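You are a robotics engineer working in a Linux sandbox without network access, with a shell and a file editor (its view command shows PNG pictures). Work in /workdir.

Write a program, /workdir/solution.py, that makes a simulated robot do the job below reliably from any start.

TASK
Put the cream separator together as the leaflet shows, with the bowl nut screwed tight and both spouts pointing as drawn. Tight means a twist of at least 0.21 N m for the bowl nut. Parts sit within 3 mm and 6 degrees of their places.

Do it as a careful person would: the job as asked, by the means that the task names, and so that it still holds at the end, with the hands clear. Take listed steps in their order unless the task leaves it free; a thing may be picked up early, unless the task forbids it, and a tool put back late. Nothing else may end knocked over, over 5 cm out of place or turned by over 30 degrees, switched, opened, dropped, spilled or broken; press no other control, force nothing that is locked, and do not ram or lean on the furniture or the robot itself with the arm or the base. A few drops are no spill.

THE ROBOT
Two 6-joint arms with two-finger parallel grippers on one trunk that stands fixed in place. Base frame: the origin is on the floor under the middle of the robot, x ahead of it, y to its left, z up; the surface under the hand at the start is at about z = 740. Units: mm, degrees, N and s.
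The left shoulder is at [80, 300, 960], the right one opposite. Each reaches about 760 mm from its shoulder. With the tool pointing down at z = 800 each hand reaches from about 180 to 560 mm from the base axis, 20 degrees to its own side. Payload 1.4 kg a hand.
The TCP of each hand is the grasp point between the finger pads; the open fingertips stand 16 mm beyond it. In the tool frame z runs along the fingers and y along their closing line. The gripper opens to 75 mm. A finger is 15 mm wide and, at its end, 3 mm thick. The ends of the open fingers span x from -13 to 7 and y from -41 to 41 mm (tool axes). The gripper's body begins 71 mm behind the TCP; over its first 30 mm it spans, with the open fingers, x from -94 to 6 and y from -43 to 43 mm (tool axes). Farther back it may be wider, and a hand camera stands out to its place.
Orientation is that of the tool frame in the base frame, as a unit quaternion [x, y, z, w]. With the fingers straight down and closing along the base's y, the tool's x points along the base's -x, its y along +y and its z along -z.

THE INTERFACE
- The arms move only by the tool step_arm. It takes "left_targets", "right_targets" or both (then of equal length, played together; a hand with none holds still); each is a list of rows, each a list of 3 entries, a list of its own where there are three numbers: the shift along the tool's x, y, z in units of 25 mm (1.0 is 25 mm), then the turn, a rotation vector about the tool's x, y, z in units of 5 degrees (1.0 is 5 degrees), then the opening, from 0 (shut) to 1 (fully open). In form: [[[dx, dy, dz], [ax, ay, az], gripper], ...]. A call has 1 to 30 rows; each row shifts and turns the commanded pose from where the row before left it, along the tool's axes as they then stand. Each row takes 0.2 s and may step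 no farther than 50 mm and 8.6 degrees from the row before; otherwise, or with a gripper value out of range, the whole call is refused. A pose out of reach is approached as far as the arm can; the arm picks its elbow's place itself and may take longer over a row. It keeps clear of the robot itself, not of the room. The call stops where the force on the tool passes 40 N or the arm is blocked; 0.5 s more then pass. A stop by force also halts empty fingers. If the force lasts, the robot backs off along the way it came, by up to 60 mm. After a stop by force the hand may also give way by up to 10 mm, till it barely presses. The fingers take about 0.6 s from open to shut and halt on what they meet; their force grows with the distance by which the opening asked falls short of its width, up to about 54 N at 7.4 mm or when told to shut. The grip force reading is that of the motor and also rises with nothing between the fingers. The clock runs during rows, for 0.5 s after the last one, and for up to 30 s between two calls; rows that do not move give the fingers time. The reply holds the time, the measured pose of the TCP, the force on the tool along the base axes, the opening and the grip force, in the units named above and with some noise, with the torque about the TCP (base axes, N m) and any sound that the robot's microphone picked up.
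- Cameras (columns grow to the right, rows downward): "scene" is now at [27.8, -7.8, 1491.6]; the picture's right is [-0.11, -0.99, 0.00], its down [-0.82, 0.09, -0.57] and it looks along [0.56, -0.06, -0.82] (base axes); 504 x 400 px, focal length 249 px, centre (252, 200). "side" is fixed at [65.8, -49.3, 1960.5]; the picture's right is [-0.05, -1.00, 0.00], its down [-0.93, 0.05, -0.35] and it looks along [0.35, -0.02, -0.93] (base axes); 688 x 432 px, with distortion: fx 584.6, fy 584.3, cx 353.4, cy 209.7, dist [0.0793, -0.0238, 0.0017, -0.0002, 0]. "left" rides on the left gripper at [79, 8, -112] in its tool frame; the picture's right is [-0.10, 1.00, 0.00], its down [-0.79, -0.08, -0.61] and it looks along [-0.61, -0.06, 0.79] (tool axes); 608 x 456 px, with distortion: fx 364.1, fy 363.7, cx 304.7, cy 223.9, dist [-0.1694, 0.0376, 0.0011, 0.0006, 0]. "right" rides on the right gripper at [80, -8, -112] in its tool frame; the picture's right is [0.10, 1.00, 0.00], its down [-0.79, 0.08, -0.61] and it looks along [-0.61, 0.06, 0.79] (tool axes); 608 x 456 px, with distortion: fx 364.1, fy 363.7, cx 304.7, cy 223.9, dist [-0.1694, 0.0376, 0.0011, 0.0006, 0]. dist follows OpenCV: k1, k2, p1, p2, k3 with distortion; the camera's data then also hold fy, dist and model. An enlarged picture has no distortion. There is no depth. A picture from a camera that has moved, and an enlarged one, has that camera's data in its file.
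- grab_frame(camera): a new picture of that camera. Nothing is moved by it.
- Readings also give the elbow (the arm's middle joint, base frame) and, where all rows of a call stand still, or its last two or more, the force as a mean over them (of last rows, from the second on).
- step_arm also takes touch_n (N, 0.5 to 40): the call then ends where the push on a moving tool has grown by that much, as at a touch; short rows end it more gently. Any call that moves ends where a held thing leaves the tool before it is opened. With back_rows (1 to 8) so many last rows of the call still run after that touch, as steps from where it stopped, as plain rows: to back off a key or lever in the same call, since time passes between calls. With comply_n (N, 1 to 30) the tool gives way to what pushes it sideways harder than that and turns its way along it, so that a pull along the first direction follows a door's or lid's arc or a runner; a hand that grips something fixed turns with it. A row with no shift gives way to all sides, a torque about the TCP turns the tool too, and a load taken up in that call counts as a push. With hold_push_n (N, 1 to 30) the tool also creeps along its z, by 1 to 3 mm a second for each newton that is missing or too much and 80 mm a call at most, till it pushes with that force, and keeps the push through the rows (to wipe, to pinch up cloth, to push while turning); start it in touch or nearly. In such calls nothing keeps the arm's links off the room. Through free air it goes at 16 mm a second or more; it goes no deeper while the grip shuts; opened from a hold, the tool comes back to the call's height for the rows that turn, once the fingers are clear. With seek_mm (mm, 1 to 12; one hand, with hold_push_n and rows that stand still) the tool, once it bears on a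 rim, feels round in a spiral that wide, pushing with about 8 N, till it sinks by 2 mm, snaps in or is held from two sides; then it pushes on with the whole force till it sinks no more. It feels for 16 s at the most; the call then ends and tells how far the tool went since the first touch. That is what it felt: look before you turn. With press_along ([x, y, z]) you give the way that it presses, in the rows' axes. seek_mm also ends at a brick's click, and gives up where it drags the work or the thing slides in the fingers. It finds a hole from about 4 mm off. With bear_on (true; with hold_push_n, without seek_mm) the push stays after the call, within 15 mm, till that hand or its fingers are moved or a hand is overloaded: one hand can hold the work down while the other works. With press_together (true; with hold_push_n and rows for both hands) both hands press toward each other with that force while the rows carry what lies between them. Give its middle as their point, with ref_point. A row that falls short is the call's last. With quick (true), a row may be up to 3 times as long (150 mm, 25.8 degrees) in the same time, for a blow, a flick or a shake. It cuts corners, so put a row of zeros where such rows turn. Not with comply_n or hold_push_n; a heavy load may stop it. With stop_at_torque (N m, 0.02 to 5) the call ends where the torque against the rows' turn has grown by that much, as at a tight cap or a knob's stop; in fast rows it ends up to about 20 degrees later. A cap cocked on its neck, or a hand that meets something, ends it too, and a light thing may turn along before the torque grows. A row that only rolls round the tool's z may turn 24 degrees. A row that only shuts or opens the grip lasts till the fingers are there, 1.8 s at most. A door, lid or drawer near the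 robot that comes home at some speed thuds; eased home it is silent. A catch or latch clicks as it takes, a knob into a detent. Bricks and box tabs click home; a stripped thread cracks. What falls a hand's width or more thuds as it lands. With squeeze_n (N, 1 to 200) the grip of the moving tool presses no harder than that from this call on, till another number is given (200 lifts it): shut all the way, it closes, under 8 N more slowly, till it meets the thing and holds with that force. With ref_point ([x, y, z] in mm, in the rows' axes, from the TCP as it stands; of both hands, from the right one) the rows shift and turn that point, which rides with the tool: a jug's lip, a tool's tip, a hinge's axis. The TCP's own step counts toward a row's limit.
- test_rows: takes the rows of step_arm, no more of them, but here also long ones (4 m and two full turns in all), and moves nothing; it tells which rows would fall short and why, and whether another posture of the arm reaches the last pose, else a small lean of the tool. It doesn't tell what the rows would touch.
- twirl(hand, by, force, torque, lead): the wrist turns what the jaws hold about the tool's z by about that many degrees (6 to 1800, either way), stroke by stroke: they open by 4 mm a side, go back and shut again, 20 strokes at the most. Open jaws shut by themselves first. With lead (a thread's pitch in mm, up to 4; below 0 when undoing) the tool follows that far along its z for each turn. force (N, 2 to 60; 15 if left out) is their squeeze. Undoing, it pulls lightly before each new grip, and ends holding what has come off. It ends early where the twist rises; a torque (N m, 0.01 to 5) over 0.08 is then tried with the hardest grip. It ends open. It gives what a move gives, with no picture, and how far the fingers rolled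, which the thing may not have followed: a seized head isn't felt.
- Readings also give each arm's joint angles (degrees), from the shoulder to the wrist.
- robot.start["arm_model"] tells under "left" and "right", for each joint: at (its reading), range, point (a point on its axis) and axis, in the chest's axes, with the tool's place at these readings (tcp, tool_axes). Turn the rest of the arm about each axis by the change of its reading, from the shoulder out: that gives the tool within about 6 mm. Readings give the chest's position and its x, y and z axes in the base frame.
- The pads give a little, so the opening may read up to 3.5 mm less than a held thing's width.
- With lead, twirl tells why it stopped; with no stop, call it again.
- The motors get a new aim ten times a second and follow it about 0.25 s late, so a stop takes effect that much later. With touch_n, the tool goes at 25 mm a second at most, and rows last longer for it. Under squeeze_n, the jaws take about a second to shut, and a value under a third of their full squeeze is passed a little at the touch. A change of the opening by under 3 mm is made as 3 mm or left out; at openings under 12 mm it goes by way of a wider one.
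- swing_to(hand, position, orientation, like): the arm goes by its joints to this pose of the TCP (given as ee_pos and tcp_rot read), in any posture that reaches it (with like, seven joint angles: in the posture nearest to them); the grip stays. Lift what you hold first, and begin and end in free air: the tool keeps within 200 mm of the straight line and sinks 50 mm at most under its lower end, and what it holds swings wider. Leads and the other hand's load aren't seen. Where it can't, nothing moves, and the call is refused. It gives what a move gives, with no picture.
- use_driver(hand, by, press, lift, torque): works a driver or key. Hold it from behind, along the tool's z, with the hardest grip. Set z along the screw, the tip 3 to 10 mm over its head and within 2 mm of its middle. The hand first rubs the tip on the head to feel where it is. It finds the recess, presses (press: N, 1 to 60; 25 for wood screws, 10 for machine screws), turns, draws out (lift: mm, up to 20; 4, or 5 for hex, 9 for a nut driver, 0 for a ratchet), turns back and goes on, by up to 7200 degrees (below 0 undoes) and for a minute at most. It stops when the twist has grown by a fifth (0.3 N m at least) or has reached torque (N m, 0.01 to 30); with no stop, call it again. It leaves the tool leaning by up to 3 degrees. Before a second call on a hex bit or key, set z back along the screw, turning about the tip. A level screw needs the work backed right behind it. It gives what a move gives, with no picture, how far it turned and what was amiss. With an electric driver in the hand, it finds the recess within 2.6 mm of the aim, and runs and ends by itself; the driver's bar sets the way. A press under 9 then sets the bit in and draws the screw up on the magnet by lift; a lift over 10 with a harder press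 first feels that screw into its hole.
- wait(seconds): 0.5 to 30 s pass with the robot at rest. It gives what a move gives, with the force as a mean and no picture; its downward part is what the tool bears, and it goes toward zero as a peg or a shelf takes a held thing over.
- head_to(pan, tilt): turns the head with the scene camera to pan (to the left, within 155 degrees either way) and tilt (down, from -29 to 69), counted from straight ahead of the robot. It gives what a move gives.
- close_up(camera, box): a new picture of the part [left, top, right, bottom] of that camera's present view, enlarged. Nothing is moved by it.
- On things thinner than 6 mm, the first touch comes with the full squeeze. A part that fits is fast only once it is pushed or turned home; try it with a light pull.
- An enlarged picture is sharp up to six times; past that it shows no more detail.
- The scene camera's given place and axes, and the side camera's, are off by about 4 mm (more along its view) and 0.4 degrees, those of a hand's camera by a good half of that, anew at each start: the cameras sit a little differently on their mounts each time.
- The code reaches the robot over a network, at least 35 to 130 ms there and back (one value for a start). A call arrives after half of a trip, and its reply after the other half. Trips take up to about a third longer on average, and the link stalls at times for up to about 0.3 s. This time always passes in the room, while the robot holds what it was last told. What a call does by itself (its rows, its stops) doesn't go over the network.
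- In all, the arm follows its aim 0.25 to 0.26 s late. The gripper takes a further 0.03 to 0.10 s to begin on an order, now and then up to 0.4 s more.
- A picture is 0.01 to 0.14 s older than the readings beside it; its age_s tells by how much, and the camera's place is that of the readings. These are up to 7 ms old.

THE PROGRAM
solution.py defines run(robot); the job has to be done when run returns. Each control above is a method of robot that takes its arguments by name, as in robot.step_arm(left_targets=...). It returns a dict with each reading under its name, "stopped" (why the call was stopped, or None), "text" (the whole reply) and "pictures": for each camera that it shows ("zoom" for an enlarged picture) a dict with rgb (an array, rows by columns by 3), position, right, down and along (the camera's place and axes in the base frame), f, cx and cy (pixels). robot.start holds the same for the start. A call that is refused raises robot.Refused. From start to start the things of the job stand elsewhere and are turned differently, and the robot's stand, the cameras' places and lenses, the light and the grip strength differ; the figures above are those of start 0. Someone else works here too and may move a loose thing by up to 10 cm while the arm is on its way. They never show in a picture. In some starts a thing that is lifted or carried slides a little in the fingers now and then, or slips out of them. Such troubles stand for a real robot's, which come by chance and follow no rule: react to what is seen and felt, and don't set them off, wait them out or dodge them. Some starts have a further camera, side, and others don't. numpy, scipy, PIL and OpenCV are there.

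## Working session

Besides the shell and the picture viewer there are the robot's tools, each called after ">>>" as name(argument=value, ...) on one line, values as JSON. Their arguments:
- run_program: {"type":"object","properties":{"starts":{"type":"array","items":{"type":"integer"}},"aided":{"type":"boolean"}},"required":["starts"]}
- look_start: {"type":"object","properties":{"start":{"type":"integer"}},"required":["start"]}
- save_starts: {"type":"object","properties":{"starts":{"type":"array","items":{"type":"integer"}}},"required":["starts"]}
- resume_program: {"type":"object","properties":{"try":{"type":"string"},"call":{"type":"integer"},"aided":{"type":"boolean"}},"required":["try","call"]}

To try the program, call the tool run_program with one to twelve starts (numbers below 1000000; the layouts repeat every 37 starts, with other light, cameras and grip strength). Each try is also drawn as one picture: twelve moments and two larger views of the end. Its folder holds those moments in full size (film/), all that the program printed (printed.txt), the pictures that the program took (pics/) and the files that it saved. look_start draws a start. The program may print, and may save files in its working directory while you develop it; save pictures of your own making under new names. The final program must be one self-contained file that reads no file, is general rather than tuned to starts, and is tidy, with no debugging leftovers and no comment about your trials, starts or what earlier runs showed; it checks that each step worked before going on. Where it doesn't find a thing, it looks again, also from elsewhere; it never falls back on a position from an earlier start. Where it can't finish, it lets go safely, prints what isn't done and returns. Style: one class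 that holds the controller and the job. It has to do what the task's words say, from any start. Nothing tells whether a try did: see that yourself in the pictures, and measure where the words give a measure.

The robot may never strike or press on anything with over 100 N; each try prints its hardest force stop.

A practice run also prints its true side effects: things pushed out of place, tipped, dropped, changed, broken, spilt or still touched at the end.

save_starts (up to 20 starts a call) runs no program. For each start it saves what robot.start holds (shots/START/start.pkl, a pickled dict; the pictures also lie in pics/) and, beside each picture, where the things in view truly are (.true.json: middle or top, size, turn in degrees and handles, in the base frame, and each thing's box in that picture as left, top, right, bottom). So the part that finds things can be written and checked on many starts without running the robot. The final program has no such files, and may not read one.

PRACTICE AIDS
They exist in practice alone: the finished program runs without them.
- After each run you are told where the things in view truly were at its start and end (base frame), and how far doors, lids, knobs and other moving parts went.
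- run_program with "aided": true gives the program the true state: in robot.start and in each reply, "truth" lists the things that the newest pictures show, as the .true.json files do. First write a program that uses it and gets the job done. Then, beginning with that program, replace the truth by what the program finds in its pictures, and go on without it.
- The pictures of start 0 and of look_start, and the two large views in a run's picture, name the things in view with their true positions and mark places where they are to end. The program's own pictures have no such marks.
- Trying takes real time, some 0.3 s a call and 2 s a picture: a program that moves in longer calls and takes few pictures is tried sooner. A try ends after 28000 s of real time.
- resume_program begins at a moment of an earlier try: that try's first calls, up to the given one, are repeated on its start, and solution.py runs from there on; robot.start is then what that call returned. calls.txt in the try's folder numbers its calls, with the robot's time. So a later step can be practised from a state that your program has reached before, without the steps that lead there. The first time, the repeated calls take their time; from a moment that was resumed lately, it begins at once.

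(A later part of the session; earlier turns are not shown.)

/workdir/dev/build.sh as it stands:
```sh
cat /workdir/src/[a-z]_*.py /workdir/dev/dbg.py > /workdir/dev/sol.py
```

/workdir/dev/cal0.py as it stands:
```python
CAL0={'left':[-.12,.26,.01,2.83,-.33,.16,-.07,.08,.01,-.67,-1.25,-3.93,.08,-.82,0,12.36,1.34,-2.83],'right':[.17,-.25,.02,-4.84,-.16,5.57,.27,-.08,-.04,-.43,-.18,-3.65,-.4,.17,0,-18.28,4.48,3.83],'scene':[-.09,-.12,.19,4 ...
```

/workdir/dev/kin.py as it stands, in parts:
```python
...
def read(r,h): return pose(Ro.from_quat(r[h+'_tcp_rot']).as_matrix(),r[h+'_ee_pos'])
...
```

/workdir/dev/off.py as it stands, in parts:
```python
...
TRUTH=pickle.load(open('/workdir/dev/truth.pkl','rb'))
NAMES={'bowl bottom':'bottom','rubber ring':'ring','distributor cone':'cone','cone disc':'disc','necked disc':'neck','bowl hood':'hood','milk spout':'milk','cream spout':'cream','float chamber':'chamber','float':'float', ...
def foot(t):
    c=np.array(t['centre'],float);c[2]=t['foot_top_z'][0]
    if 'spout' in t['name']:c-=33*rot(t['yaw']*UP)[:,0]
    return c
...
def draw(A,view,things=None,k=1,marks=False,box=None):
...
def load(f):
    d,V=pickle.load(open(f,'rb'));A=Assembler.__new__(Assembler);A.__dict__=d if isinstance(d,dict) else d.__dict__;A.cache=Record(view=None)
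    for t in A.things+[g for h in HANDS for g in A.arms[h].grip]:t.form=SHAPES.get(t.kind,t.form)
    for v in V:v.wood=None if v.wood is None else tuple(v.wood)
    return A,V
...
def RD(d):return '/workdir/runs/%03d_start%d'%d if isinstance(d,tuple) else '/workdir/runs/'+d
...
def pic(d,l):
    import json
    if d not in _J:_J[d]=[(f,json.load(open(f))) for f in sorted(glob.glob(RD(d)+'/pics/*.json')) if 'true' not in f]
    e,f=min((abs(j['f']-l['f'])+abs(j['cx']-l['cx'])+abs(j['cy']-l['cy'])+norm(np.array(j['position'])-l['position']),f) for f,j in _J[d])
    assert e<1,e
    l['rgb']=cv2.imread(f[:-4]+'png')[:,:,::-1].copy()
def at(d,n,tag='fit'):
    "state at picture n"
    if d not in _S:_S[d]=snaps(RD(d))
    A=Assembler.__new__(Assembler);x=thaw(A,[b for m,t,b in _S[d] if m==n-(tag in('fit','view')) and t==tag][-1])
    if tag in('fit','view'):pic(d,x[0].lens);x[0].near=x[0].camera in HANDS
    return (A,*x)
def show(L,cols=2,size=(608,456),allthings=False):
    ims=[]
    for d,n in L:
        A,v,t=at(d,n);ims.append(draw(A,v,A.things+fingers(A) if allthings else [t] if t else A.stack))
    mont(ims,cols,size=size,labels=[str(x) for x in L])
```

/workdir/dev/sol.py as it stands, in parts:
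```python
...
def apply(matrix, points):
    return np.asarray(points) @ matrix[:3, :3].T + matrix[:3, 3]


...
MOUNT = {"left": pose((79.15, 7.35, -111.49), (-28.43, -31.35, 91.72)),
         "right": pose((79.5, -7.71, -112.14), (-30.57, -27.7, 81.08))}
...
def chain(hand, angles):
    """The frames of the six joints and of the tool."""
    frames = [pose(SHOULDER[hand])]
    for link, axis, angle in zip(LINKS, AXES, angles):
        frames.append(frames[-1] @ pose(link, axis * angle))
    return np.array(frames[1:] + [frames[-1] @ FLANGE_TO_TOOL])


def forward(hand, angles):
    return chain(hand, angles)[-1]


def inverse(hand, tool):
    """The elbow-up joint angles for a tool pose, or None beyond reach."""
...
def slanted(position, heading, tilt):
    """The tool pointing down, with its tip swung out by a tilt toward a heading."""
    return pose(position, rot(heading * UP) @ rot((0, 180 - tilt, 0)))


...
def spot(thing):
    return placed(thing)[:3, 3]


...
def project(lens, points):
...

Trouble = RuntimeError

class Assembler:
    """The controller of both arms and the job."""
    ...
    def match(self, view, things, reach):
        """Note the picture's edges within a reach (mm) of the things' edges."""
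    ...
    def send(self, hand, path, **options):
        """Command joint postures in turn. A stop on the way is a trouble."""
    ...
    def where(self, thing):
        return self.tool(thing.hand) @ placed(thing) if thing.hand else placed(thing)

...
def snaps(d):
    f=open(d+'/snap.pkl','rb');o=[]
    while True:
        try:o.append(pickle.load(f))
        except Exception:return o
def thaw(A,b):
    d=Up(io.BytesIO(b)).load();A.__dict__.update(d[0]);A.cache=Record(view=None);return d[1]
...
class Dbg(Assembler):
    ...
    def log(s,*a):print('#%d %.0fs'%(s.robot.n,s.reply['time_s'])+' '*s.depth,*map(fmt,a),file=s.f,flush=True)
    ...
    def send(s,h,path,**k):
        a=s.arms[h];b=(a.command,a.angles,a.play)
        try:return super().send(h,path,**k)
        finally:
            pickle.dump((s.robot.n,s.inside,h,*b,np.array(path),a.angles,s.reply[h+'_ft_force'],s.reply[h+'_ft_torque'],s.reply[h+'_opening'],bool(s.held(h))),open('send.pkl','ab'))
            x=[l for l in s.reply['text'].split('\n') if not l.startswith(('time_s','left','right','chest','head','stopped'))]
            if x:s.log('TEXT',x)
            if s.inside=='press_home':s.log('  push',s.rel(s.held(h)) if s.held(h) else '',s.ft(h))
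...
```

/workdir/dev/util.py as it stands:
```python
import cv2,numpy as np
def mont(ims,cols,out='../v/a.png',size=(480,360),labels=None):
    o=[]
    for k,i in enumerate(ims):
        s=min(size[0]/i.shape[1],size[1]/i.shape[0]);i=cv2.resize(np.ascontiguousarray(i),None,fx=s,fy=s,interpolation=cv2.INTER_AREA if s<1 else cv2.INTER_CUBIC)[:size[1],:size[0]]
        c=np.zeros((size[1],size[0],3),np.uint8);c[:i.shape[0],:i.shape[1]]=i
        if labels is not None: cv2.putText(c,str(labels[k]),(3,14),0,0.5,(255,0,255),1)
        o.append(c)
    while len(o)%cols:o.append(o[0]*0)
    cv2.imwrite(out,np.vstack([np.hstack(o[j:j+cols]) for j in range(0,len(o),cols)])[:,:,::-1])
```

View /workdir/v/a.png

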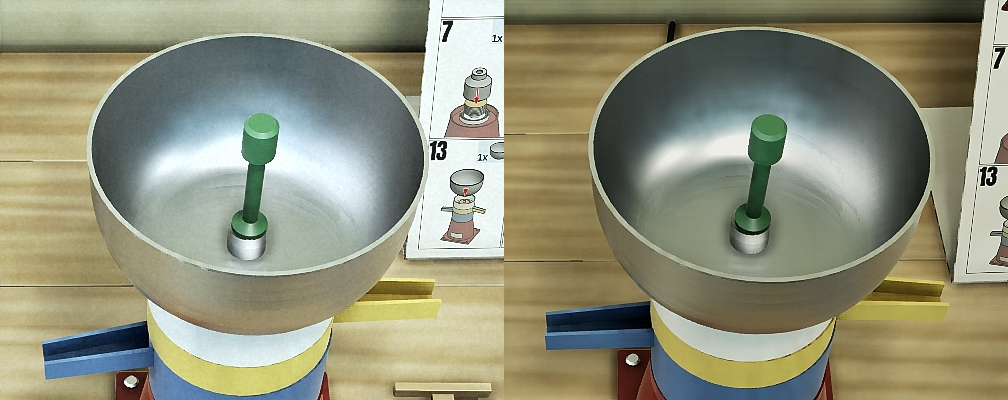

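```bash
cd /workdir/dev; cat > cups.py <<'E'
from off import *
import sys,re
def track(d,names=('milk spout','cream spout','float chamber','float','milk tank')):
    A=Assembler.__new__(Assembler);last={};ax=None;o=[]
    ev=[(int(l.split()[0][1:]),' '.join(l.split()[2:4])) for l in open(RD(d)+'/log.txt') if re.match(r'#\d+ \d+s +(grip|align|lower|let_go|accept|press_home)',l)]
    for m,tg,b in snaps(RD(d)):
        if tg!='view':continue
        v,=thaw(A,b);ch=[]
        for t in v.lens.get('truth') or []:
            if t['name'] in names or 'plug' in t['name'] or 'stopper' in t['name']:
                ax=np.round(spot(A.base)[:2]/50)*50 if 0 else np.array([round(spot(A.base)[0]/50)*50,round((spot(A.base)[1]-30)/50)*50+30])
                f=foot(t);p=np.r_[f[:2]-ax,f[2]-740,t['yaw']*('spout' in t['name'])]
                if norm(p[:2])<10 and not any(x.hand and x.kind in t['name'].replace('milk tank','tank').replace('float chamber','chamber') for x in A.things) and norm(p-last.get(t['name'],99))>.7:last[t['name']]=p;ch.append('%s %s'%(t['name'].split()[0 if 'spout' in t['name'] else -1][:5],' '.join('%.1f'%x for x in (p if p[3] else p[:3]))))
        if ch:o.append('  #%d %s: '%(m,[e for n,e in ev if n<=m][-1].replace(' right','').replace(' left',''))+'; '.join(ch))
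    print(d,*o,sep='\n')
for s in eval(sys.argv[2]):track((int(sys.argv[1]),s))
E
python cups.py 21 '(16,17,11,14,3)'; cd ../runs; for s in 5 11 13 15 16 17 18; do echo $s $(grep 'measure_fitted .* plug' 021_start$s/log.txt | cut -d'>' -f2); done
```

```text
(21, 16)
  #795 accept: milk 0.0 -1.0 105.0 90.0
  #825 accept: cream 0.1 -2.0 157.0 -29.0
  #840 grip cream: milk -0.6 0.0 105.0 89.0
  #859 accept: cream 1.0 1.0 152.0 -90.0
  #888 accept: milk 0.4 0.0 105.0 89.0; cream 1.0 1.0 157.0 -90.0; chamb 2.0 1.0 184.0
  #929 accept: float 1.0 2.0 194.0
  #973 align tank: milk 0.0 1.0 105.0 90.0; cream -1.0 2.0 157.0 -90.0; chamb -1.0 2.0 184.0; float -2.0 4.0 194.0
  #987 align tank: milk -0.6 0.0 105.0 89.0; cream -1.4 1.0 157.0 -91.0; chamb -2.0 1.0 184.0; float -4.0 3.0 194.0
  #1004 accept: milk -0.6 0.2 105.0 96.0; cream -1.4 0.8 157.0 -84.0; float -1.0 0.0 194.0
  #1031 align plug: chamb -1.0 1.0 184.0; float 0.0 0.0 194.0
  #1070 accept: cream 0.6 1.8 157.0 -84.0; chamb 1.0 2.0 184.0; float 2.0 1.0 194.0
(21, 17)
  #755 accept: milk 0.0 0.0 105.0 90.0
  #787 accept: cream 0.4 1.0 157.0 -89.0
  #814 accept: chamb 0.0 1.0 184.0
  #852 accept: chamb 1.0 1.0 184.0; float 3.0 1.0 194.0
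  #915 accept: chamb 0.0 2.0 184.0; float 2.0 2.0 194.0
  #945 align plug: float 1.0 2.0 194.0
  #960 align plug: float 2.0 2.0 194.0
  #990 accept: chamb 2.0 2.0 184.0; float 3.0 2.0 194.0
(21, 11)
  #741 accept: milk 0.4 0.0 105.0 89.0
  #770 accept: cream 0.4 -0.0 157.0 -89.0
  #800 accept: cream -0.6 -0.0 157.0 -89.0; chamb 0.0 -1.0 184.0
  #831 accept: float 2.0 1.0 194.0
  #868 accept: cream -0.6 -1.0 157.0 -89.0; chamb -1.0 -1.0 184.0; float 1.0 0.0 194.0
  #968 align plug: milk 0.4 -1.0 105.0 89.0; cream 0.2 -1.0 157.0 -92.0; chamb 0.0 -1.0 184.0; float -1.0 -1.0 194.0
(21, 14)
  #756 accept: milk -0.6 0.2 105.0 96.0
  #814 accept: milk 0.4 0.2 105.0 96.0; cream 1.4 -0.0 157.0 -89.0
  #846 accept: chamb 2.0 0.0 184.0
  #859 grip chamber: milk -0.6 0.2 105.0 96.0; cream -1.4 -0.0 157.0 -91.0
  #873 align chamber: milk -0.1 0.1 105.0 95.0; cream 0.6 1.0 157.0 -91.0
  #886 accept: cream 0.6 -0.0 157.0 -91.0; chamb 1.0 0.0 184.0
  #901 grip chamber: milk -0.1 -0.9 105.0 95.0; cream -1.0 -1.0 157.0 -90.0
  #913 accept: cream 0.0 -1.0 157.0 -90.0; chamb 1.0 -1.0 183.0
  #952 accept: chamb 1.0 0.0 184.0; float 3.0 1.0 195.0
  #977 accept: cream 1.0 0.0 157.0 -90.0; float 2.0 1.0 195.0
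(21, 3)
  #699 accept: milk -0.6 -1.0 105.0 89.0
  #738 accept: milk 0.0 1.0 105.0 90.0; cream 0.0 0.0 157.0 -90.0
  #768 align chamber: cream 1.0 0.0 157.0 -90.0
  #779 accept: cream 1.0 1.0 157.0 -90.0; chamb 0.0 1.0 184.0
  #811 accept: float 1.0 1.0 194.0
  #853 align tank: chamb 1.0 0.0 184.0; float 2.0 0.0 194.0
  #874 align tank: cream 1.0 0.0 157.0 -90.0; chamb 2.0 -1.0 184.0; float 3.0 -1.0 194.0
  #897 accept: chamb 2.0 0.0 184.0; float 3.0 0.0 194.0
  #988 grip tank: milk 1.3 0.1 105.0 94.0; cream 0.8 1.0 157.0 -88.0; chamb 0.0 1.0 184.0; float -1.0 0.0 194.0
5 [-0.3 -0.7 -4.9] [2.4 2.4 2.5] [-0. -0.3 -2.6] [-0.4 -0.2 -2.4]
11 [ 0.1 0.2 -2.7] [ 0.1 0.2 -2.6] [ 0.3 0.2 -2.6] [ 0.4 0.1 -2.8]
13 [ 0.6 -0.2 -2. ] [ 0.6 -0.8 -0.9] [ 0.8 -0.5 -2.3] [ 0.7 -0.6 -1.2] [-0.4 0.6 -2.5] [ 0.4 0.2 -1.7]
15 [ 0. -0.4 -3.3] [ 0.1 -0.3 -2.9] [ 0.3 1.3 -2.5] [-0.2 1.1 -2.5] [-0.3 1.4 -2.3] [ 0.1 0.9 -1.7]
16 [ 0.3 -0. -1.9]
17 [ 0.6 0.7 -1.1]
18 [ 0.9 -1.5 -2.6] [ 0.9 -1.6 -2.5]
```

```bash
cd /workdir/runs; c(){ sed 's/RuntimeError//; s/  */ /g' | cut -c1-140; }; grep -m1 -B7 'screw_down Run' 021_start20/log.txt | c; echo; grep -m1 -B14 '!! align' 021_start9/log.txt | c; echo;  grep -m1 -B9 '!! align' 021_start7/log.txt | c; echo; grep -m1 -B9 '!! align' 021_start18/log.txt | c; echo; grep -m1 -B9 '!! put' 021_start14/log.txt | c; echo; grep -m1 -B5 '!! grip' 021_start14/log.txt | c; grep -m2 -B5 '!! grip' 021_start9/log.txt | c;  grep -m1 -B5 '!! grip' 021_start18/log.txt | c
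```

```text
#469 618s sweep right -49.86 0.01 -> 0.05 F[-2.2 -3. 0.1] T[0.01, 0.03, 0.05] o30.6
#469 618s let_go nut
#470 619s work_fingers right 48 -> 47.60
#472 620s stack pic473 [0.3 0.2 0.5] agree 0.59
#473 620s like nut pic474 0.26 agree 0.38 [-2. 0.2 -0. 2.7 3.1 -0.1]
#473 620s measure_fitted right nut -> [ 2.7 3.1 -5.1]
#473 620s screw_down nut
#473 620s !! screw_down ('a pose is out of reach')

#288 422s work_fingers left 0 10 -> 51.10
#290 424s like disc pic291 0.79 agree 0.87 [-0.5 0.2 0.5 -0.4 0.1 -0.8]
#290 424s put disc l t45 s0 h-100 turn80 c3.5
#291 430s align disc [448.1 87. 928. ]
#292 430s like disc pic293 0.75 agree 0.81 [-0.4 0.3 0.4 -0.8 0.1 -0.2]
#293 430s stack pic294 [-1.6 -2.1 -0.8] agree 0.55
#304 439s settle 10 [0.5 0.3 1. ] [-0.3 -0.1 -0.1]
#305 441s align disc [448.1 87. 898. ]
#306 441s like disc pic307 0.58 agree 0.76 [-0.6 6.5 0.6 -0.3 0.2 -0.7]
#307 441s stack pic308 [-0.9 -0.1 -0.9] agree 0.33
#311 445s settle 3 [-0.2 -0.6 0.3] [-0.1 0.1 0.1]
#312 445s like disc pic313 0.58 agree 0.90 [-1.1 -1. 1.1 -1.1 -0.1 0.4]
#313 445s stack pic314 [-0.7 0.4 -1.1] agree 0.30
#315 447s settle 2 [ 3.2 -2. -9.2] [-0.9 -2.8 -0.4]
#315 447s !! align ('the hand is held back')

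#292 416s at [ 0.4 -0.2 147.7] lean [-0.8 -0.4] F[-3.2 -2.7 9.4] T[0.01, -0.01, 0.05] o50.4
#293 418s at [ 0. 0.6 146.1] lean [-1. -0.5] F[-1.7 -2.2 9. ] T[0.01, -0.05, 0.05] o50.4
#294 420s at [ -0.3 1.2 144.4] lean [-1.3 -0.6] F[-2.3 -1.2 11.6] T[0.02, -0.01, 0.04] o50.4
#295 422s at [ 0.8 -0.3 143.5] lean [-1.2 -0.5] F[-2.4 -1.9 11.1] T[0.0, -0.02, -0.02] o50.4
#296 423s lower -> False
#297 424s align disc [401.4 -66.6 898. ]
#298 424s like disc pic299 0.65 agree 0.92 [-0.5 1.4 0.2 0.9 0.1 -0.5]
#299 424s stack pic300 [0.3 0.1 0.3] agree 0.60
#302 427s settle 3 [ 2.5 1.9 -0.9] [ 1.3 -2. -0.7]
#302 427s !! align ('the hand is held back')

#305 432s at [ 1.7 0.9 147.7] lean [-1.3 -0.6] F[-1.9 -0.7 7.3] T[-0.02, -0.02, -0.03] o50.2
#306 434s at [ 1.9 1.1 146.8] lean [-1.8 -0.9] F[-1.1 -0.4 7.1] T[-0.03, -0.03, 0.01] o50.2
#307 436s at [ 2.2 1.4 146.1] lean [-1.8 -1.1] F[-1.5 -0.4 8.2] T[-0.02, -0.06, 0.01] o50.2
#308 438s at [ 2.3 0.8 145.1] lean [-1.9 -1.4] F[ 0.5 -0.2 8.3] T[-0.02, 0.04, -0.05] o50.2
#309 439s lower -> False
#310 440s align disc [495.8 -19.5 898. ]
#311 440s like disc pic312 0.70 agree 0.79 [ 0.7 -0.1 -0.4 2.9 -0.3 -1.6]
#312 440s stack pic313 [-0.2 -0.1 -0.6] agree 0.63
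#314 442s settle 2 [ 6. 3.6 -4.4] [ 2.8 -4.8 -0.4]
#314 442s !! align ('the hand is held back')

#978 1339s install tank
#978 1339s plan tank -> l t50 s-1 h0 turn-70 c2.9
#978 1339s grip tank l t50 s-1 h0 turn-70 c2.9
#981 1351s like tank pic982 0.37 agree 0.51 [-0. 0. -0. 2.5 -0.6 -0.2]
#982 1352s settle 0 [-0.3 0.5 0.3] [-0. 0.3 -0.1]
#985 1356s settle 2 [-0.5 0.5 0.1] [-0.1 0. 0.3]
#987 1358s work_fingers left 0 200 -> 3.50
#989 1360s like tank pic990 0.32 agree 0.34 [-0.3 0.9 -0. -1. -1.2 -1.1]
#989 1360s put tank l t50 s-1 h0 turn-70 c2.9
#989 1360s !! put ('a pose is out of reach')

#708 1005s plan milk -> l t45 s1 h-60 turn68 c3.2
#708 1005s grip milk l t45 s1 h-60 turn68 c3.2
#711 1018s like milk pic712 0.81 agree 0.70 [ 0. 0. 1.8 0.7 -2.3 -0.3]
#712 1019s settle 0 [-0.2 0.3 -0.3] [ 0.1 -0.4 0.2]
#716 1023s settle 3 [-5.3 1.1 -3.9] [0.2 1.5 0.1]
#716 1023s !! grip ('the hand is held back')
#93 167s plan ring -> l t45 s1 h-40 turn-10 c7.2
#93 167s grip ring l t45 s1 h-40 turn-10 c7.2
#95 172s like ring pic96 0.84 agree 0.95 [ 0. 0. 0. 0.7 -1. -0. ]
#96 174s settle 0 [ 0.7 -0.1 1.2] [ 0. 0.1 -0.1]
#101 178s settle 4 [-1.8 1.9 -3.2] [0.2 0.5 0.1]
#101 178s !! grip ('the hand is held back')
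--
#142 229s like ring pic143 0.51 agree 0.52 [-1.7 1.8 -0. 1.7 -2. -4.2]
#142 229s measure_fitted left ring -> [ 1.7 -2. 20.8]
#146 233s settle 3 [0.2 0.1 1.8] [-0.1 -0.2 -0.3]
#149 236s settle 2 [-0. 0.2 -0.7] [-0.1 0.3 -0.1]
#150 238s work_fingers left 0 10 -> 0.00
#150 238s !! grip ('the fingers missed it')
#80 163s plan ring -> r t25 s-1 h60 turn-40 c9.7
#80 163s grip ring r t25 s-1 h60 turn-40 c9.7
#82 168s like ring pic83 0.95 agree 0.93 [-0. 0. -0. 1.1 1.5 -0.1]
#86 172s settle 3 [ 0.1 -0.4 1.4] [-0. 0.1 0.2]
#93 178s settle 6 [-1. -0.1 -3.4] [-0. -0.1 -0.1]
#93 178s !! grip ('the hand is held back')
```

```bash
cd /workdir/dev; cat > t.py <<'E'
from off import *
show([((21,20),474),((21,9),313),((21,9),314),((21,7),299),((21,14),982),((21,14),990),((21,3),904),((21,9),143),((21,9),96)],3,(500,375))
E
python t.py; grep -B22 -m1 'lower -> False' ../runs/021_start7/log.txt | sed 's/  */ /g' | cut -c1-130 | head -19
```

```text
#258 372s grip disc r t20 s0 h-10 turn50 c3.3
#261 382s like disc pic262 0.77 agree 0.97 [ 0. -0. -0. 0. -1.2 -0.1]
#262 384s settle 0 [-0.3 -0.4 0.6] [ 0.1 0.1 -0.6]
#265 387s settle 2 [-0.4 0.3 -0.2] [ 0.2 -0.1 0. ]
#267 390s work_fingers right 0 10 -> 50.00
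#269 392s like disc pic270 0.74 agree 0.98 [-0.5 0.1 0.2 -0.4 0.1 0.5]
#269 392s put disc r t20 s0 h-10 turn50 c3.3
#270 397s align disc [401.4 -66.6 928. ]
#271 397s like disc pic272 0.73 agree 0.97 [-0.6 0.2 0.2 -0.2 0.1 0.3]
#272 397s stack pic273 [-0.3 2.1 0.4] agree 0.70
#277 402s settle 4 [-0. 0.6 -0.2] [-0.1 0.2 0.1]
#278 404s align disc [401.4 -66.6 898. ]
#279 404s like disc pic280 0.70 agree 0.95 [-0.5 0.1 0.2 -0.3 0.1 0.3]
#280 404s stack pic281 [-0.3 -1.1 -0.9] agree 0.60
#289 411s settle 9 [ 0.3 0.2 -0.6] [ 0.1 -0.3 -0.3]
#289 411s lower disc [401.4 -66.6 877.8]
#290 413s at [ 0.5 0.1 150. ] lean [-0.2 -0.1] F[-0.5 -0.2 8.1] T[0.01, 0.02, 0.03] o50.4
#291 414s at [ 0.3 -0.2 149.3] lean [-0.6 -0.4] F[-1.2 -0.9 8.3] T[-0.02, 0.05, 0.01] o50.4
#292 416s at [ 0.4 -0.2 147.7] lean [-0.8 -0.4] F[-3.2 -2.7 9.4] T[0.01, -0.01, 0.05] o50.4
```

View /workdir/v/a.png

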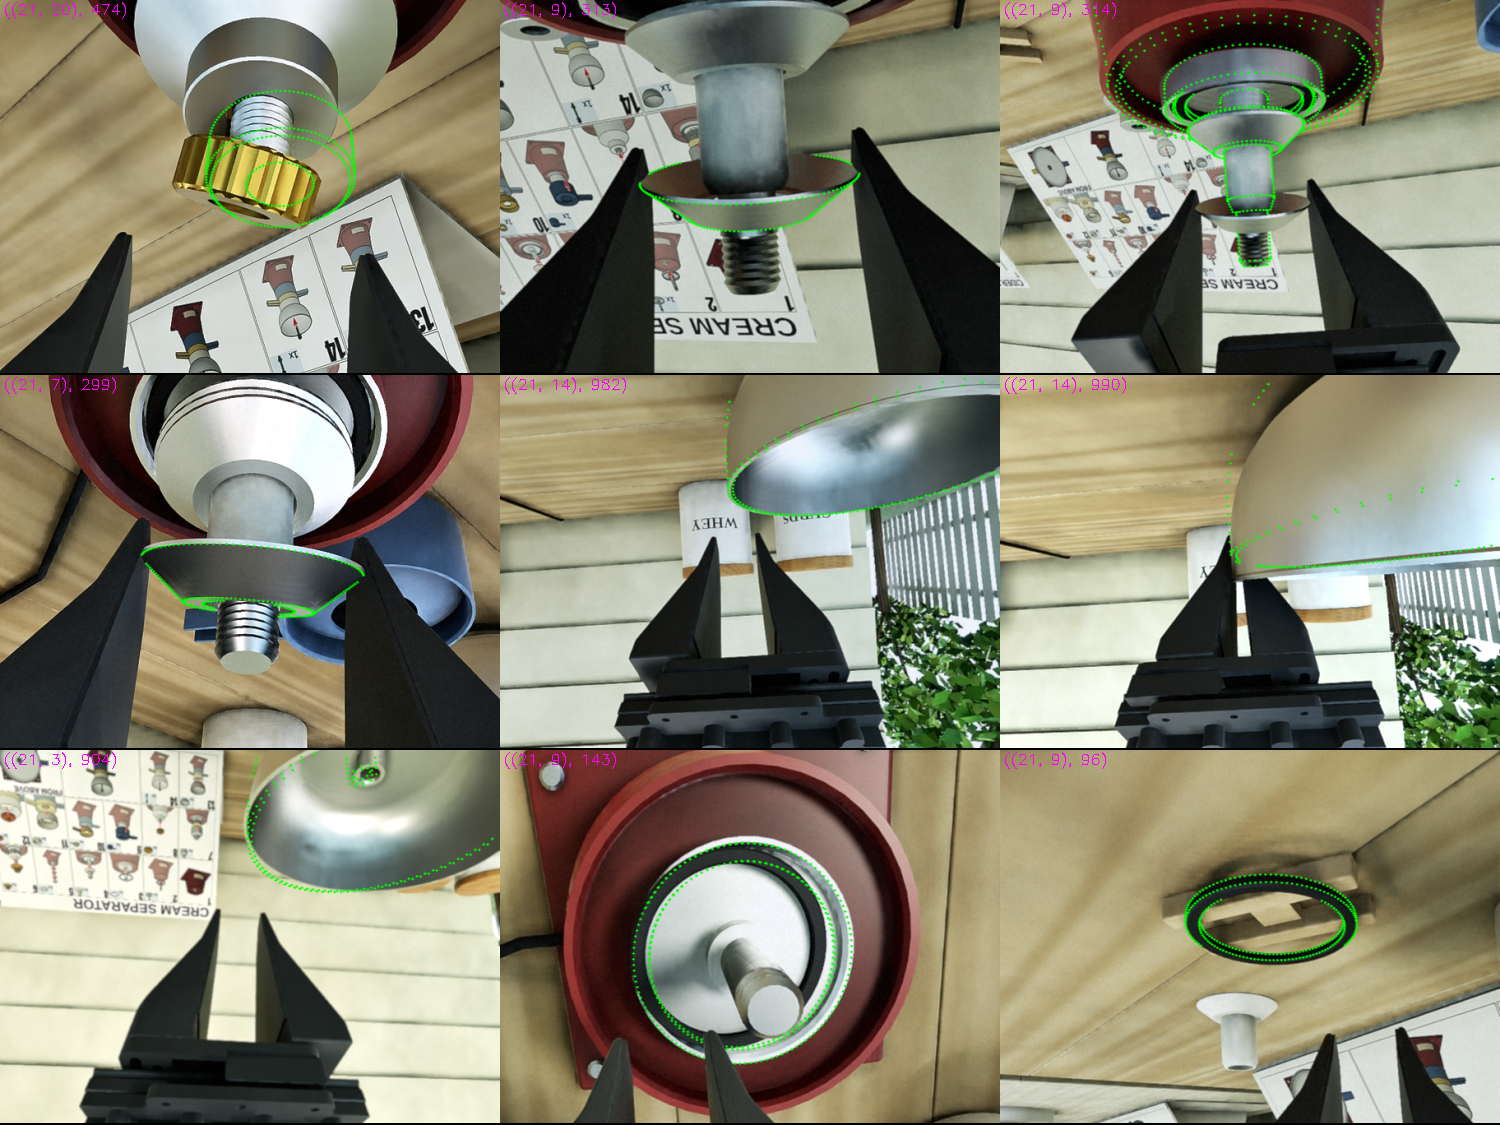

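```bash
cd /workdir/dev; cat >> off.py <<'E'
def sends(d,lo=0,hi=1e9,pr=True):
    f=open(RD(d)+'/send.pkl','rb');o=[]
    while True:
        try:o.append(pickle.load(f))
        except Exception:break
    g=lambda v,k=1:' '.join('%.*f'%(k,x) for x in v)
    for n,ins,h,c0,a0,pl,path,a1,F,T,op,held in o:
        if pr and lo<=n<=hi:print(n,ins[:3],len(path),'dc',g(path[-1]-c0),'| res',g(path[-1]-a1),'| p',g(apply(forward(h,a1),(2,0,10))),'| F',g(F,0))
    return o
def tru(v,name):return [(t['centre'],t['foot_top_z']) for t in v.lens['truth'] if t['name']==name]
E
cat > t.py <<'E'
from off import *
sends((21,18),302,316);print();sends((21,7),295,304);print();sends((21,9),304,316)
for d,n in(((21,18),312),((21,7),280),((21,7),299),((21,9),313)):
    A,v,t=at(d,n);print(d,n,[x for x in tru(v,'cone disc') if x[0][2]>890],tru(v,'distributor cone'),tru(v,'bowl bottom'),A.where(t)[:3,3]-spot(A.base))
E
python t.py
```

```text
302 ali 1 dc -0.1 0.0 0.0 0.0 0.0 0.0 | res -0.2 1.0 -0.8 0.5 0.1 0.5 | p 501.6 -27.6 892.3 | F -3 -2 -0
303 low 6 dc -0.1 0.9 3.2 -4.0 0.0 -0.0 | res -0.3 1.6 0.7 -1.0 0.3 0.4 | p 503.4 -27.2 882.9 | F -1 -1 6
304 low 1 dc 0.0 -0.6 0.9 -0.8 -0.0 -0.0 | res -0.3 1.5 0.4 -0.5 0.3 0.4 | p 503.3 -26.2 882.8 | F -3 -2 4
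305 low 8 dc 0.0 0.4 0.9 -0.7 0.0 0.0 | res -0.2 2.1 0.8 -0.7 0.3 0.4 | p 504.1 -27.2 882.7 | F -2 -1 7
306 low 8 dc 0.0 -0.6 1.0 -0.8 -0.0 -0.0 | res -0.2 2.0 0.6 -0.3 0.3 0.4 | p 504.3 -26.9 881.8 | F -1 -0 7
307 low 8 dc -0.0 -0.2 1.0 -0.8 -0.0 0.0 | res -0.2 1.9 1.5 -0.8 0.1 0.4 | p 504.7 -26.8 881.3 | F -2 -0 8
308 low 8 dc -0.1 -0.2 1.1 -0.9 0.0 0.1 | res -0.1 1.9 1.8 -0.8 -0.2 0.2 | p 504.9 -27.2 880.3 | F 0 -0 8
309 low 1 dc -0.0 -1.7 -2.7 1.4 0.4 0.1 | res -0.1 0.2 -0.7 -0.2 0.0 0.3 | p 503.1 -27.7 880.8 | F -2 -1 -0
310 put 3 dc 0.1 2.4 -5.8 6.4 -0.8 -0.3 | res -0.1 0.6 -0.6 0.1 -0.1 0.2 | p 503.4 -28.5 888.7 | F -2 -0 -1
313 ali 1 dc 0.0 -14.4 25.8 -24.7 0.8 0.0 | res -0.1 -0.9 0.9 -0.2 0.2 0.3 | p 497.3 -30.3 896.3 | F 4 2 1
314 ali 1 dc 0.0 -3.0 9.8 -13.8 0.0 -0.2 | res -0.0 -0.6 0.2 -0.0 0.1 0.3 | p 497.7 -29.8 890.5 | F 3 1 -0
315 rec 4 dc 0.0 -1.6 -3.0 4.4 -0.0 0.0 | res 0.0 -0.6 -1.2 1.3 0.1 0.2 | p 496.7 -30.7 906.7 | F 0 0 -1
316 put 2 dc 0.1 -1.2 4.0 -8.1 -0.9 -0.3 | res 0.1 -0.6 -0.0 -0.3 -0.1 0.2 | p 505.9 -27.5 916.4 | F 1 -0 -0

295 low 8 dc -0.1 0.1 0.5 -0.6 0.0 0.2 | res -0.3 2.8 1.3 -2.2 0.9 -0.1 | p 403.6 -78.7 881.3 | F -2 -2 11
296 low 1 dc 0.1 -3.1 -1.9 2.6 -0.4 -0.4 | res -0.2 -0.2 -0.7 0.2 0.5 -0.5 | p 402.7 -78.9 881.9 | F -0 1 -0
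297 put 3 dc -0.1 1.6 -4.1 4.9 0.7 0.4 | res -0.3 0.4 -0.9 0.6 0.9 -0.2 | p 402.4 -78.2 892.0 | F -3 -0 -1
300 ali 1 dc -0.9 -15.5 23.1 -24.1 2.0 0.2 | res -0.6 -0.5 0.1 0.4 0.9 0.0 | p 400.5 -77.5 899.5 | F 1 0 -0
301 ali 1 dc -0.7 -2.9 8.3 -11.5 0.9 0.0 | res -0.5 -0.7 -0.1 0.6 0.9 -0.2 | p 403.3 -79.4 888.6 | F 2 2 -0
302 ali 1 dc -0.1 -0.6 2.9 -4.9 0.3 -0.7 | res -0.3 -0.8 0.1 -0.3 0.4 -0.8 | p 403.9 -78.2 884.3 | F 2 2 -1
303 rec 4 dc -0.0 -1.9 -3.3 5.0 0.0 0.0 | res -0.3 -0.5 -1.4 1.4 0.5 -0.6 | p 403.4 -78.0 903.0 | F 0 -0 -1
304 put 3 dc 0.3 3.0 4.4 -7.9 -0.9 -0.5 | res -0.2 0.4 0.0 -0.4 -0.2 -0.7 | p 406.5 -75.2 884.2 | F -0 -1 1

304 ali 1 dc 0.1 0.0 0.2 -0.2 0.0 0.0 | res -0.2 -0.2 0.4 -0.3 0.0 0.3 | p 456.7 83.4 917.5 | F -0 -0 -0
305 put 5 dc 0.1 2.6 4.1 -6.9 -0.7 -0.0 | res 0.0 0.4 0.7 -0.1 -0.5 0.1 | p 460.1 80.4 894.5 | F -0 0 2
308 ali 2 dc -0.4 -2.7 7.4 -11.1 1.3 -0.7 | res -0.3 -1.0 0.2 0.2 0.3 -0.1 | p 458.9 82.5 882.3 | F 2 -1 0
309 ali 1 dc -0.2 -0.3 -0.8 0.0 0.3 0.0 | res -0.4 -1.3 -0.5 0.2 0.2 -0.1 | p 459.5 83.4 882.5 | F -2 0 -1
310 ali 1 dc -0.1 -0.3 -0.2 0.0 0.0 0.0 | res -0.4 -1.5 -0.5 0.1 0.3 0.2 | p 460.1 81.8 885.4 | F -0 -0 0
311 ali 1 dc -0.1 -0.2 -0.1 0.0 0.0 0.0 | res -0.5 -1.5 -0.5 0.0 0.2 0.1 | p 460.7 81.1 887.3 | F -1 1 -1
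314 ali 1 dc -0.8 -4.4 14.0 -20.7 1.9 0.0 | res -0.4 -1.5 0.5 -0.0 0.2 -0.0 | p 457.0 82.3 896.8 | F 2 -1 -0
315 ali 1 dc -0.2 3.4 3.7 -10.2 0.6 -0.5 | res -0.5 0.1 0.7 -0.7 0.2 -0.2 | p 460.6 80.4 893.0 | F 0 -1 1
316 rec 4 dc 0.0 -4.5 -2.4 5.6 -0.0 0.0 | res -0.4 -1.2 -0.3 0.5 0.0 -0.2 | p 459.9 80.8 911.0 | F 1 1 -1
(21, 18) 312 [([501.0, -20.0, 902.0], [882.0, 923.0])] [([500.0, -19.0, 882.0], [863.0, 902.0])] [([500.0, -20.0, 886.0], [846.0, 926.0])] [  2.45  -0.58 156.74]
(21, 7) 280 [([403.0, -69.0, 906.0], [900.0, 911.0])] [([401.0, -70.0, 882.0], [863.0, 902.0])] [([400.0, -70.0, 886.0], [846.0, 926.0])] [  1.87   1.16 161.65]
(21, 7) 299 [([401.0, -69.0, 905.0], [887.0, 923.0])] [([401.0, -70.0, 882.0], [863.0, 902.0])] [([400.0, -70.0, 886.0], [846.0, 926.0])] [ -0.76  -0.03 159.53]
(21, 9) 313 [([458.0, 77.0, 903.0], [889.0, 917.0])] [([454.0, 78.0, 883.0], [861.0, 906.0])] [([454.0, 78.0, 887.0], [843.0, 931.0])] [  1.18   0.13 158.05]
```

```bash
cd /workdir/runs; c(){ sed 's/RuntimeError//; s/  */ /g' | cut -c1-140; }; grep -h missing 0{18,19,21}_*/log.txt | grep -vc 'missing \[\]'; for s in 7 20 3 5 11; do grep -A12 'lower nut' 021_start$s/log.txt | grep -E ' at |fitted' | head -3| c; done; grep -B3 -A12 '#466 .*!!' 021_start17/log.txt | grep -E 'grip|plan|like' | c; grep -A8 '#868 .*!!' 021_start17/log.txt | grep -E 'plan|like' | c; cd ../dev; cat > t.py <<'E'
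from off import *
ims=[]
for d,n in(((21,9),96),((21,18),83),((19,4),94)):
    A,v,t=at(d,n);ims.append(draw(A,v,[x for x in A.things if x.kind=='rest']))
mont(ims,3,size=(500,375))
sends((21,18),86,94)
E
python t.py
```

```text
1
#495 649s at [ -0.5 -0.9 185.3] lean [0.1 0.1] F[0. 0.6 3.1] T[-0.06, -0.04, -0.01] o31.3
#501 656s measure_fitted right nut -> [-0.2 -0.1 -1.4]
#465 611s at [ 1.4 0.3 186.7] lean [-0.3 -0.2] F[-0.9 -0.3 0.5] T[-0.01, -0.03, 0.01] o30.6
#466 611s at [ 1.4 0.5 186.7] lean [-0.4 -0.2] F[ 0. -0.6 3.8] T[-0.01, 0.05, 0.02] o30.6
#467 614s at [ 1.4 0.6 186.4] lean [-0.7 -0.4] F[0.9 0. 2.3] T[-0.07, 0.01, 0.01] o30.6
#436 596s at [ 0.4 0.4 187.5] lean [-0.3 -0.2] F[-0.1 0.1 -0.6] T[-0.01, 0.03, 0.01] o31.2
#437 597s at [ -0.3 -0. 186.2] lean [-0.1 -0.1] F[-0.1 0.5 -0.6] T[-0.02, 0.02, 0.02] o31.2
#443 604s measure_fitted right nut -> [-0.1 -0.3 -0.3]
#633 830s at [ -0.5 0.3 184.6] lean [0.1 0.1] F[ 2.2 -1.4 0.2] T[-0.02, 0.09, -0.01] o31.5
#639 837s measure_fitted left nut -> [ 0.4 -0.2 0.1]
#493 680s at [ 2.6 1.9 188.9] lean [-0.8 -0.4] F[2.2 1.6 0.2] T[-0.03, 0.01, -0.02] o30.4
#494 681s at [ 2.1 1.6 185.9] lean [-0.9 -0.5] F[2.2 0.9 0.7] T[-0.04, 0.02, 0.0] o30.4
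#500 687s measure_fitted right nut -> [-0.1 -0.1 -0.1]
#466 606s !! grip ('stopped in row 6 (right hand): the held thing left the tool; the commanded pose is now the measured one')
#478 613s plan hood -> r t25 s0 h40 turn-10 c0.6
#478 613s grip hood r t25 s0 h40 turn-10 c0.6
#480 618s like hood pic481 0.50 agree 0.90 [-0. -0. 0. -0.3 0.4 -0.1]
#490 628s like hood pic491 0.49 agree 0.90 [ 0. 0.1 -0. -1.3 0. 1.2]
#880 1117s plan tank -> l t45 s1 h-10 turn-10 c2.0
#882 1123s like tank pic883 0.49 agree 0.62 [ 0. -0. -0. -0.7 -0.4 0.1]
86 gri 1 dc 0.0 0.0 0.7 0.0 -0.1 0.0 | res 0.1 -0.6 -0.1 0.1 -0.3 0.0 | p 537.3 -323.4 767.0 | F 4 -2 -0
87 gri 3 dc -0.1 3.0 0.6 -2.3 -0.0 0.5 | res -0.0 0.9 0.3 -0.5 -0.2 0.3 | p 538.3 -323.7 753.7 | F 0 0 2
88 gri 1 dc 0.0 0.4 0.2 -0.4 -0.1 0.0 | res 0.1 1.2 0.4 -0.8 -0.3 0.2 | p 538.1 -324.3 753.4 | F -1 0 4
89 gri 1 dc 0.0 0.4 0.0 -0.2 0.0 0.0 | res 0.1 1.6 0.4 -1.1 -0.3 0.2 | p 538.2 -324.2 753.5 | F -1 0 3
90 gri 1 dc 0.0 0.4 0.0 -0.2 0.0 0.0 | res -0.0 2.0 0.4 -1.3 -0.3 0.2 | p 538.1 -323.6 753.3 | F -1 -0 4
91 gri 1 dc 0.0 0.4 0.0 -0.2 -0.1 0.0 | res 0.0 2.3 0.6 -1.5 -0.4 0.2 | p 538.1 -323.8 753.1 | F -3 -1 6
92 gri 1 dc 0.0 0.4 0.0 -0.2 -0.1 0.0 | res 0.0 2.7 0.5 -1.7 -0.5 0.2 | p 538.1 -323.9 752.9 | F -3 0 7
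93 gri 1 dc 0.0 0.4 0.0 -0.2 0.0 0.0 | res 0.0 2.8 0.9 -2.2 -0.5 0.2 | p 538.2 -323.8 752.7 | F -3 -0 8
94 wor 1 dc 0.0 0.0 0.0 0.0 0.0 0.0 | res 0.0 2.9 0.9 -2.2 -0.5 0.2 | p 538.2 -323.8 752.9 | F -3 -0 9
```

View /workdir/v/a.png

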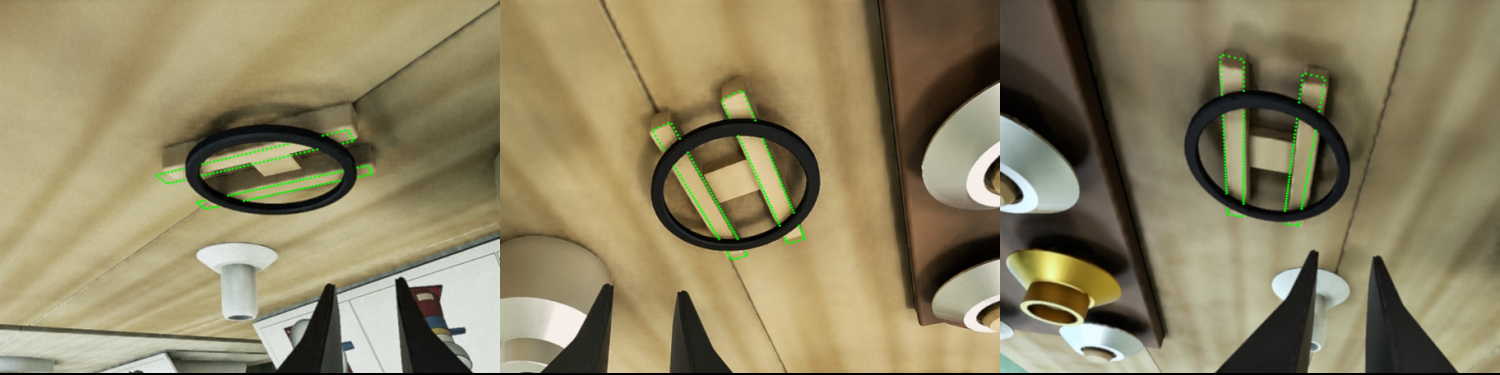

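```bash
cd /workdir/dev; cat > t.py <<'E'
from off import *
import re
for s in(20,3,5,11,7,13,14):
    d=(21,s);L=open(RD(d)+'/log.txt').read();L=L[:L.index('lower nut')];n=int(re.findall(r'stack pic(\d+)',L)[-1])
    A,v,t=at(d,n);t=[x for x in A.things if x.kind=='nut'][0];N=tru(v,'bowl nut');B=tru(v,'bowl hood')
    print(s,N and np.r_[np.array(N[0][0][:2])-B[0][0][:2],np.array(N[0][1])-740],A.where(t)[:3,3]-spot(A.base))
for p,hd,tl in(((200,480,1070),-40,33),((230,480,1080),-45,33),((220,500,1090),-40,33),((240,470,1100),-45,30)):
    T=slanted(np.array(p,float),hd,tl);q=inverse('left',T);C=T@MOUNT['left'];F=chain('left',q)
    print(q,F[3,:3,3],C[:3,3],[project(A.lenses['left'],apply(inv(C),x)).round() for x in((400,-120,850),(500,80,850),(400,-120,1060),(500,80,1060))])
E
python t.py
```

```text
20 [] [ -0.65   2.08 204.62]
3 [] [ -1.48  -1.83 203.8 ]
5 [] [ -2.55  -1.8  198.09]
11 [] [  0.74  -5.62 209.39]
7 [] [  0.47  -0.67 203.38]
13 [] [  0.58  -3.88 202.18]
14 [] [  0.44  -0.52 202.01]
[  65.25   -2.1    -3.24   15.04  -31.7  -108.01] [ 164.1   525.82 1306.38] [ 107.36  567.33 1120.4 ] [array([161., 218.]), array([259., 199.]), array([155., 321.]), array([260., 314.])]
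[  58.79    2.52  -10.35   16.63  -31.93 -106.31] [ 197.91  527.63 1316.56] [ 145.32  575.07 1130.4 ] [array([175., 214.]), array([269., 191.]), array([169., 316.]), array([272., 307.])]
[  63.12    5.17  -15.68   18.9   -32.03 -105.53] [ 183.76  544.12 1326.64] [ 127.36  587.33 1140.4 ] [array([149., 210.]), array([244., 190.]), array([141., 311.]), array([244., 303.])]
[  53.72    2.8   -16.43   18.64  -29.62 -100.05] [ 211.97  507.06 1339.74] [ 157.31  563.08 1156.98] [array([174., 217.]), array([269., 192.]), array([166., 319.]), array([270., 308.])]
```

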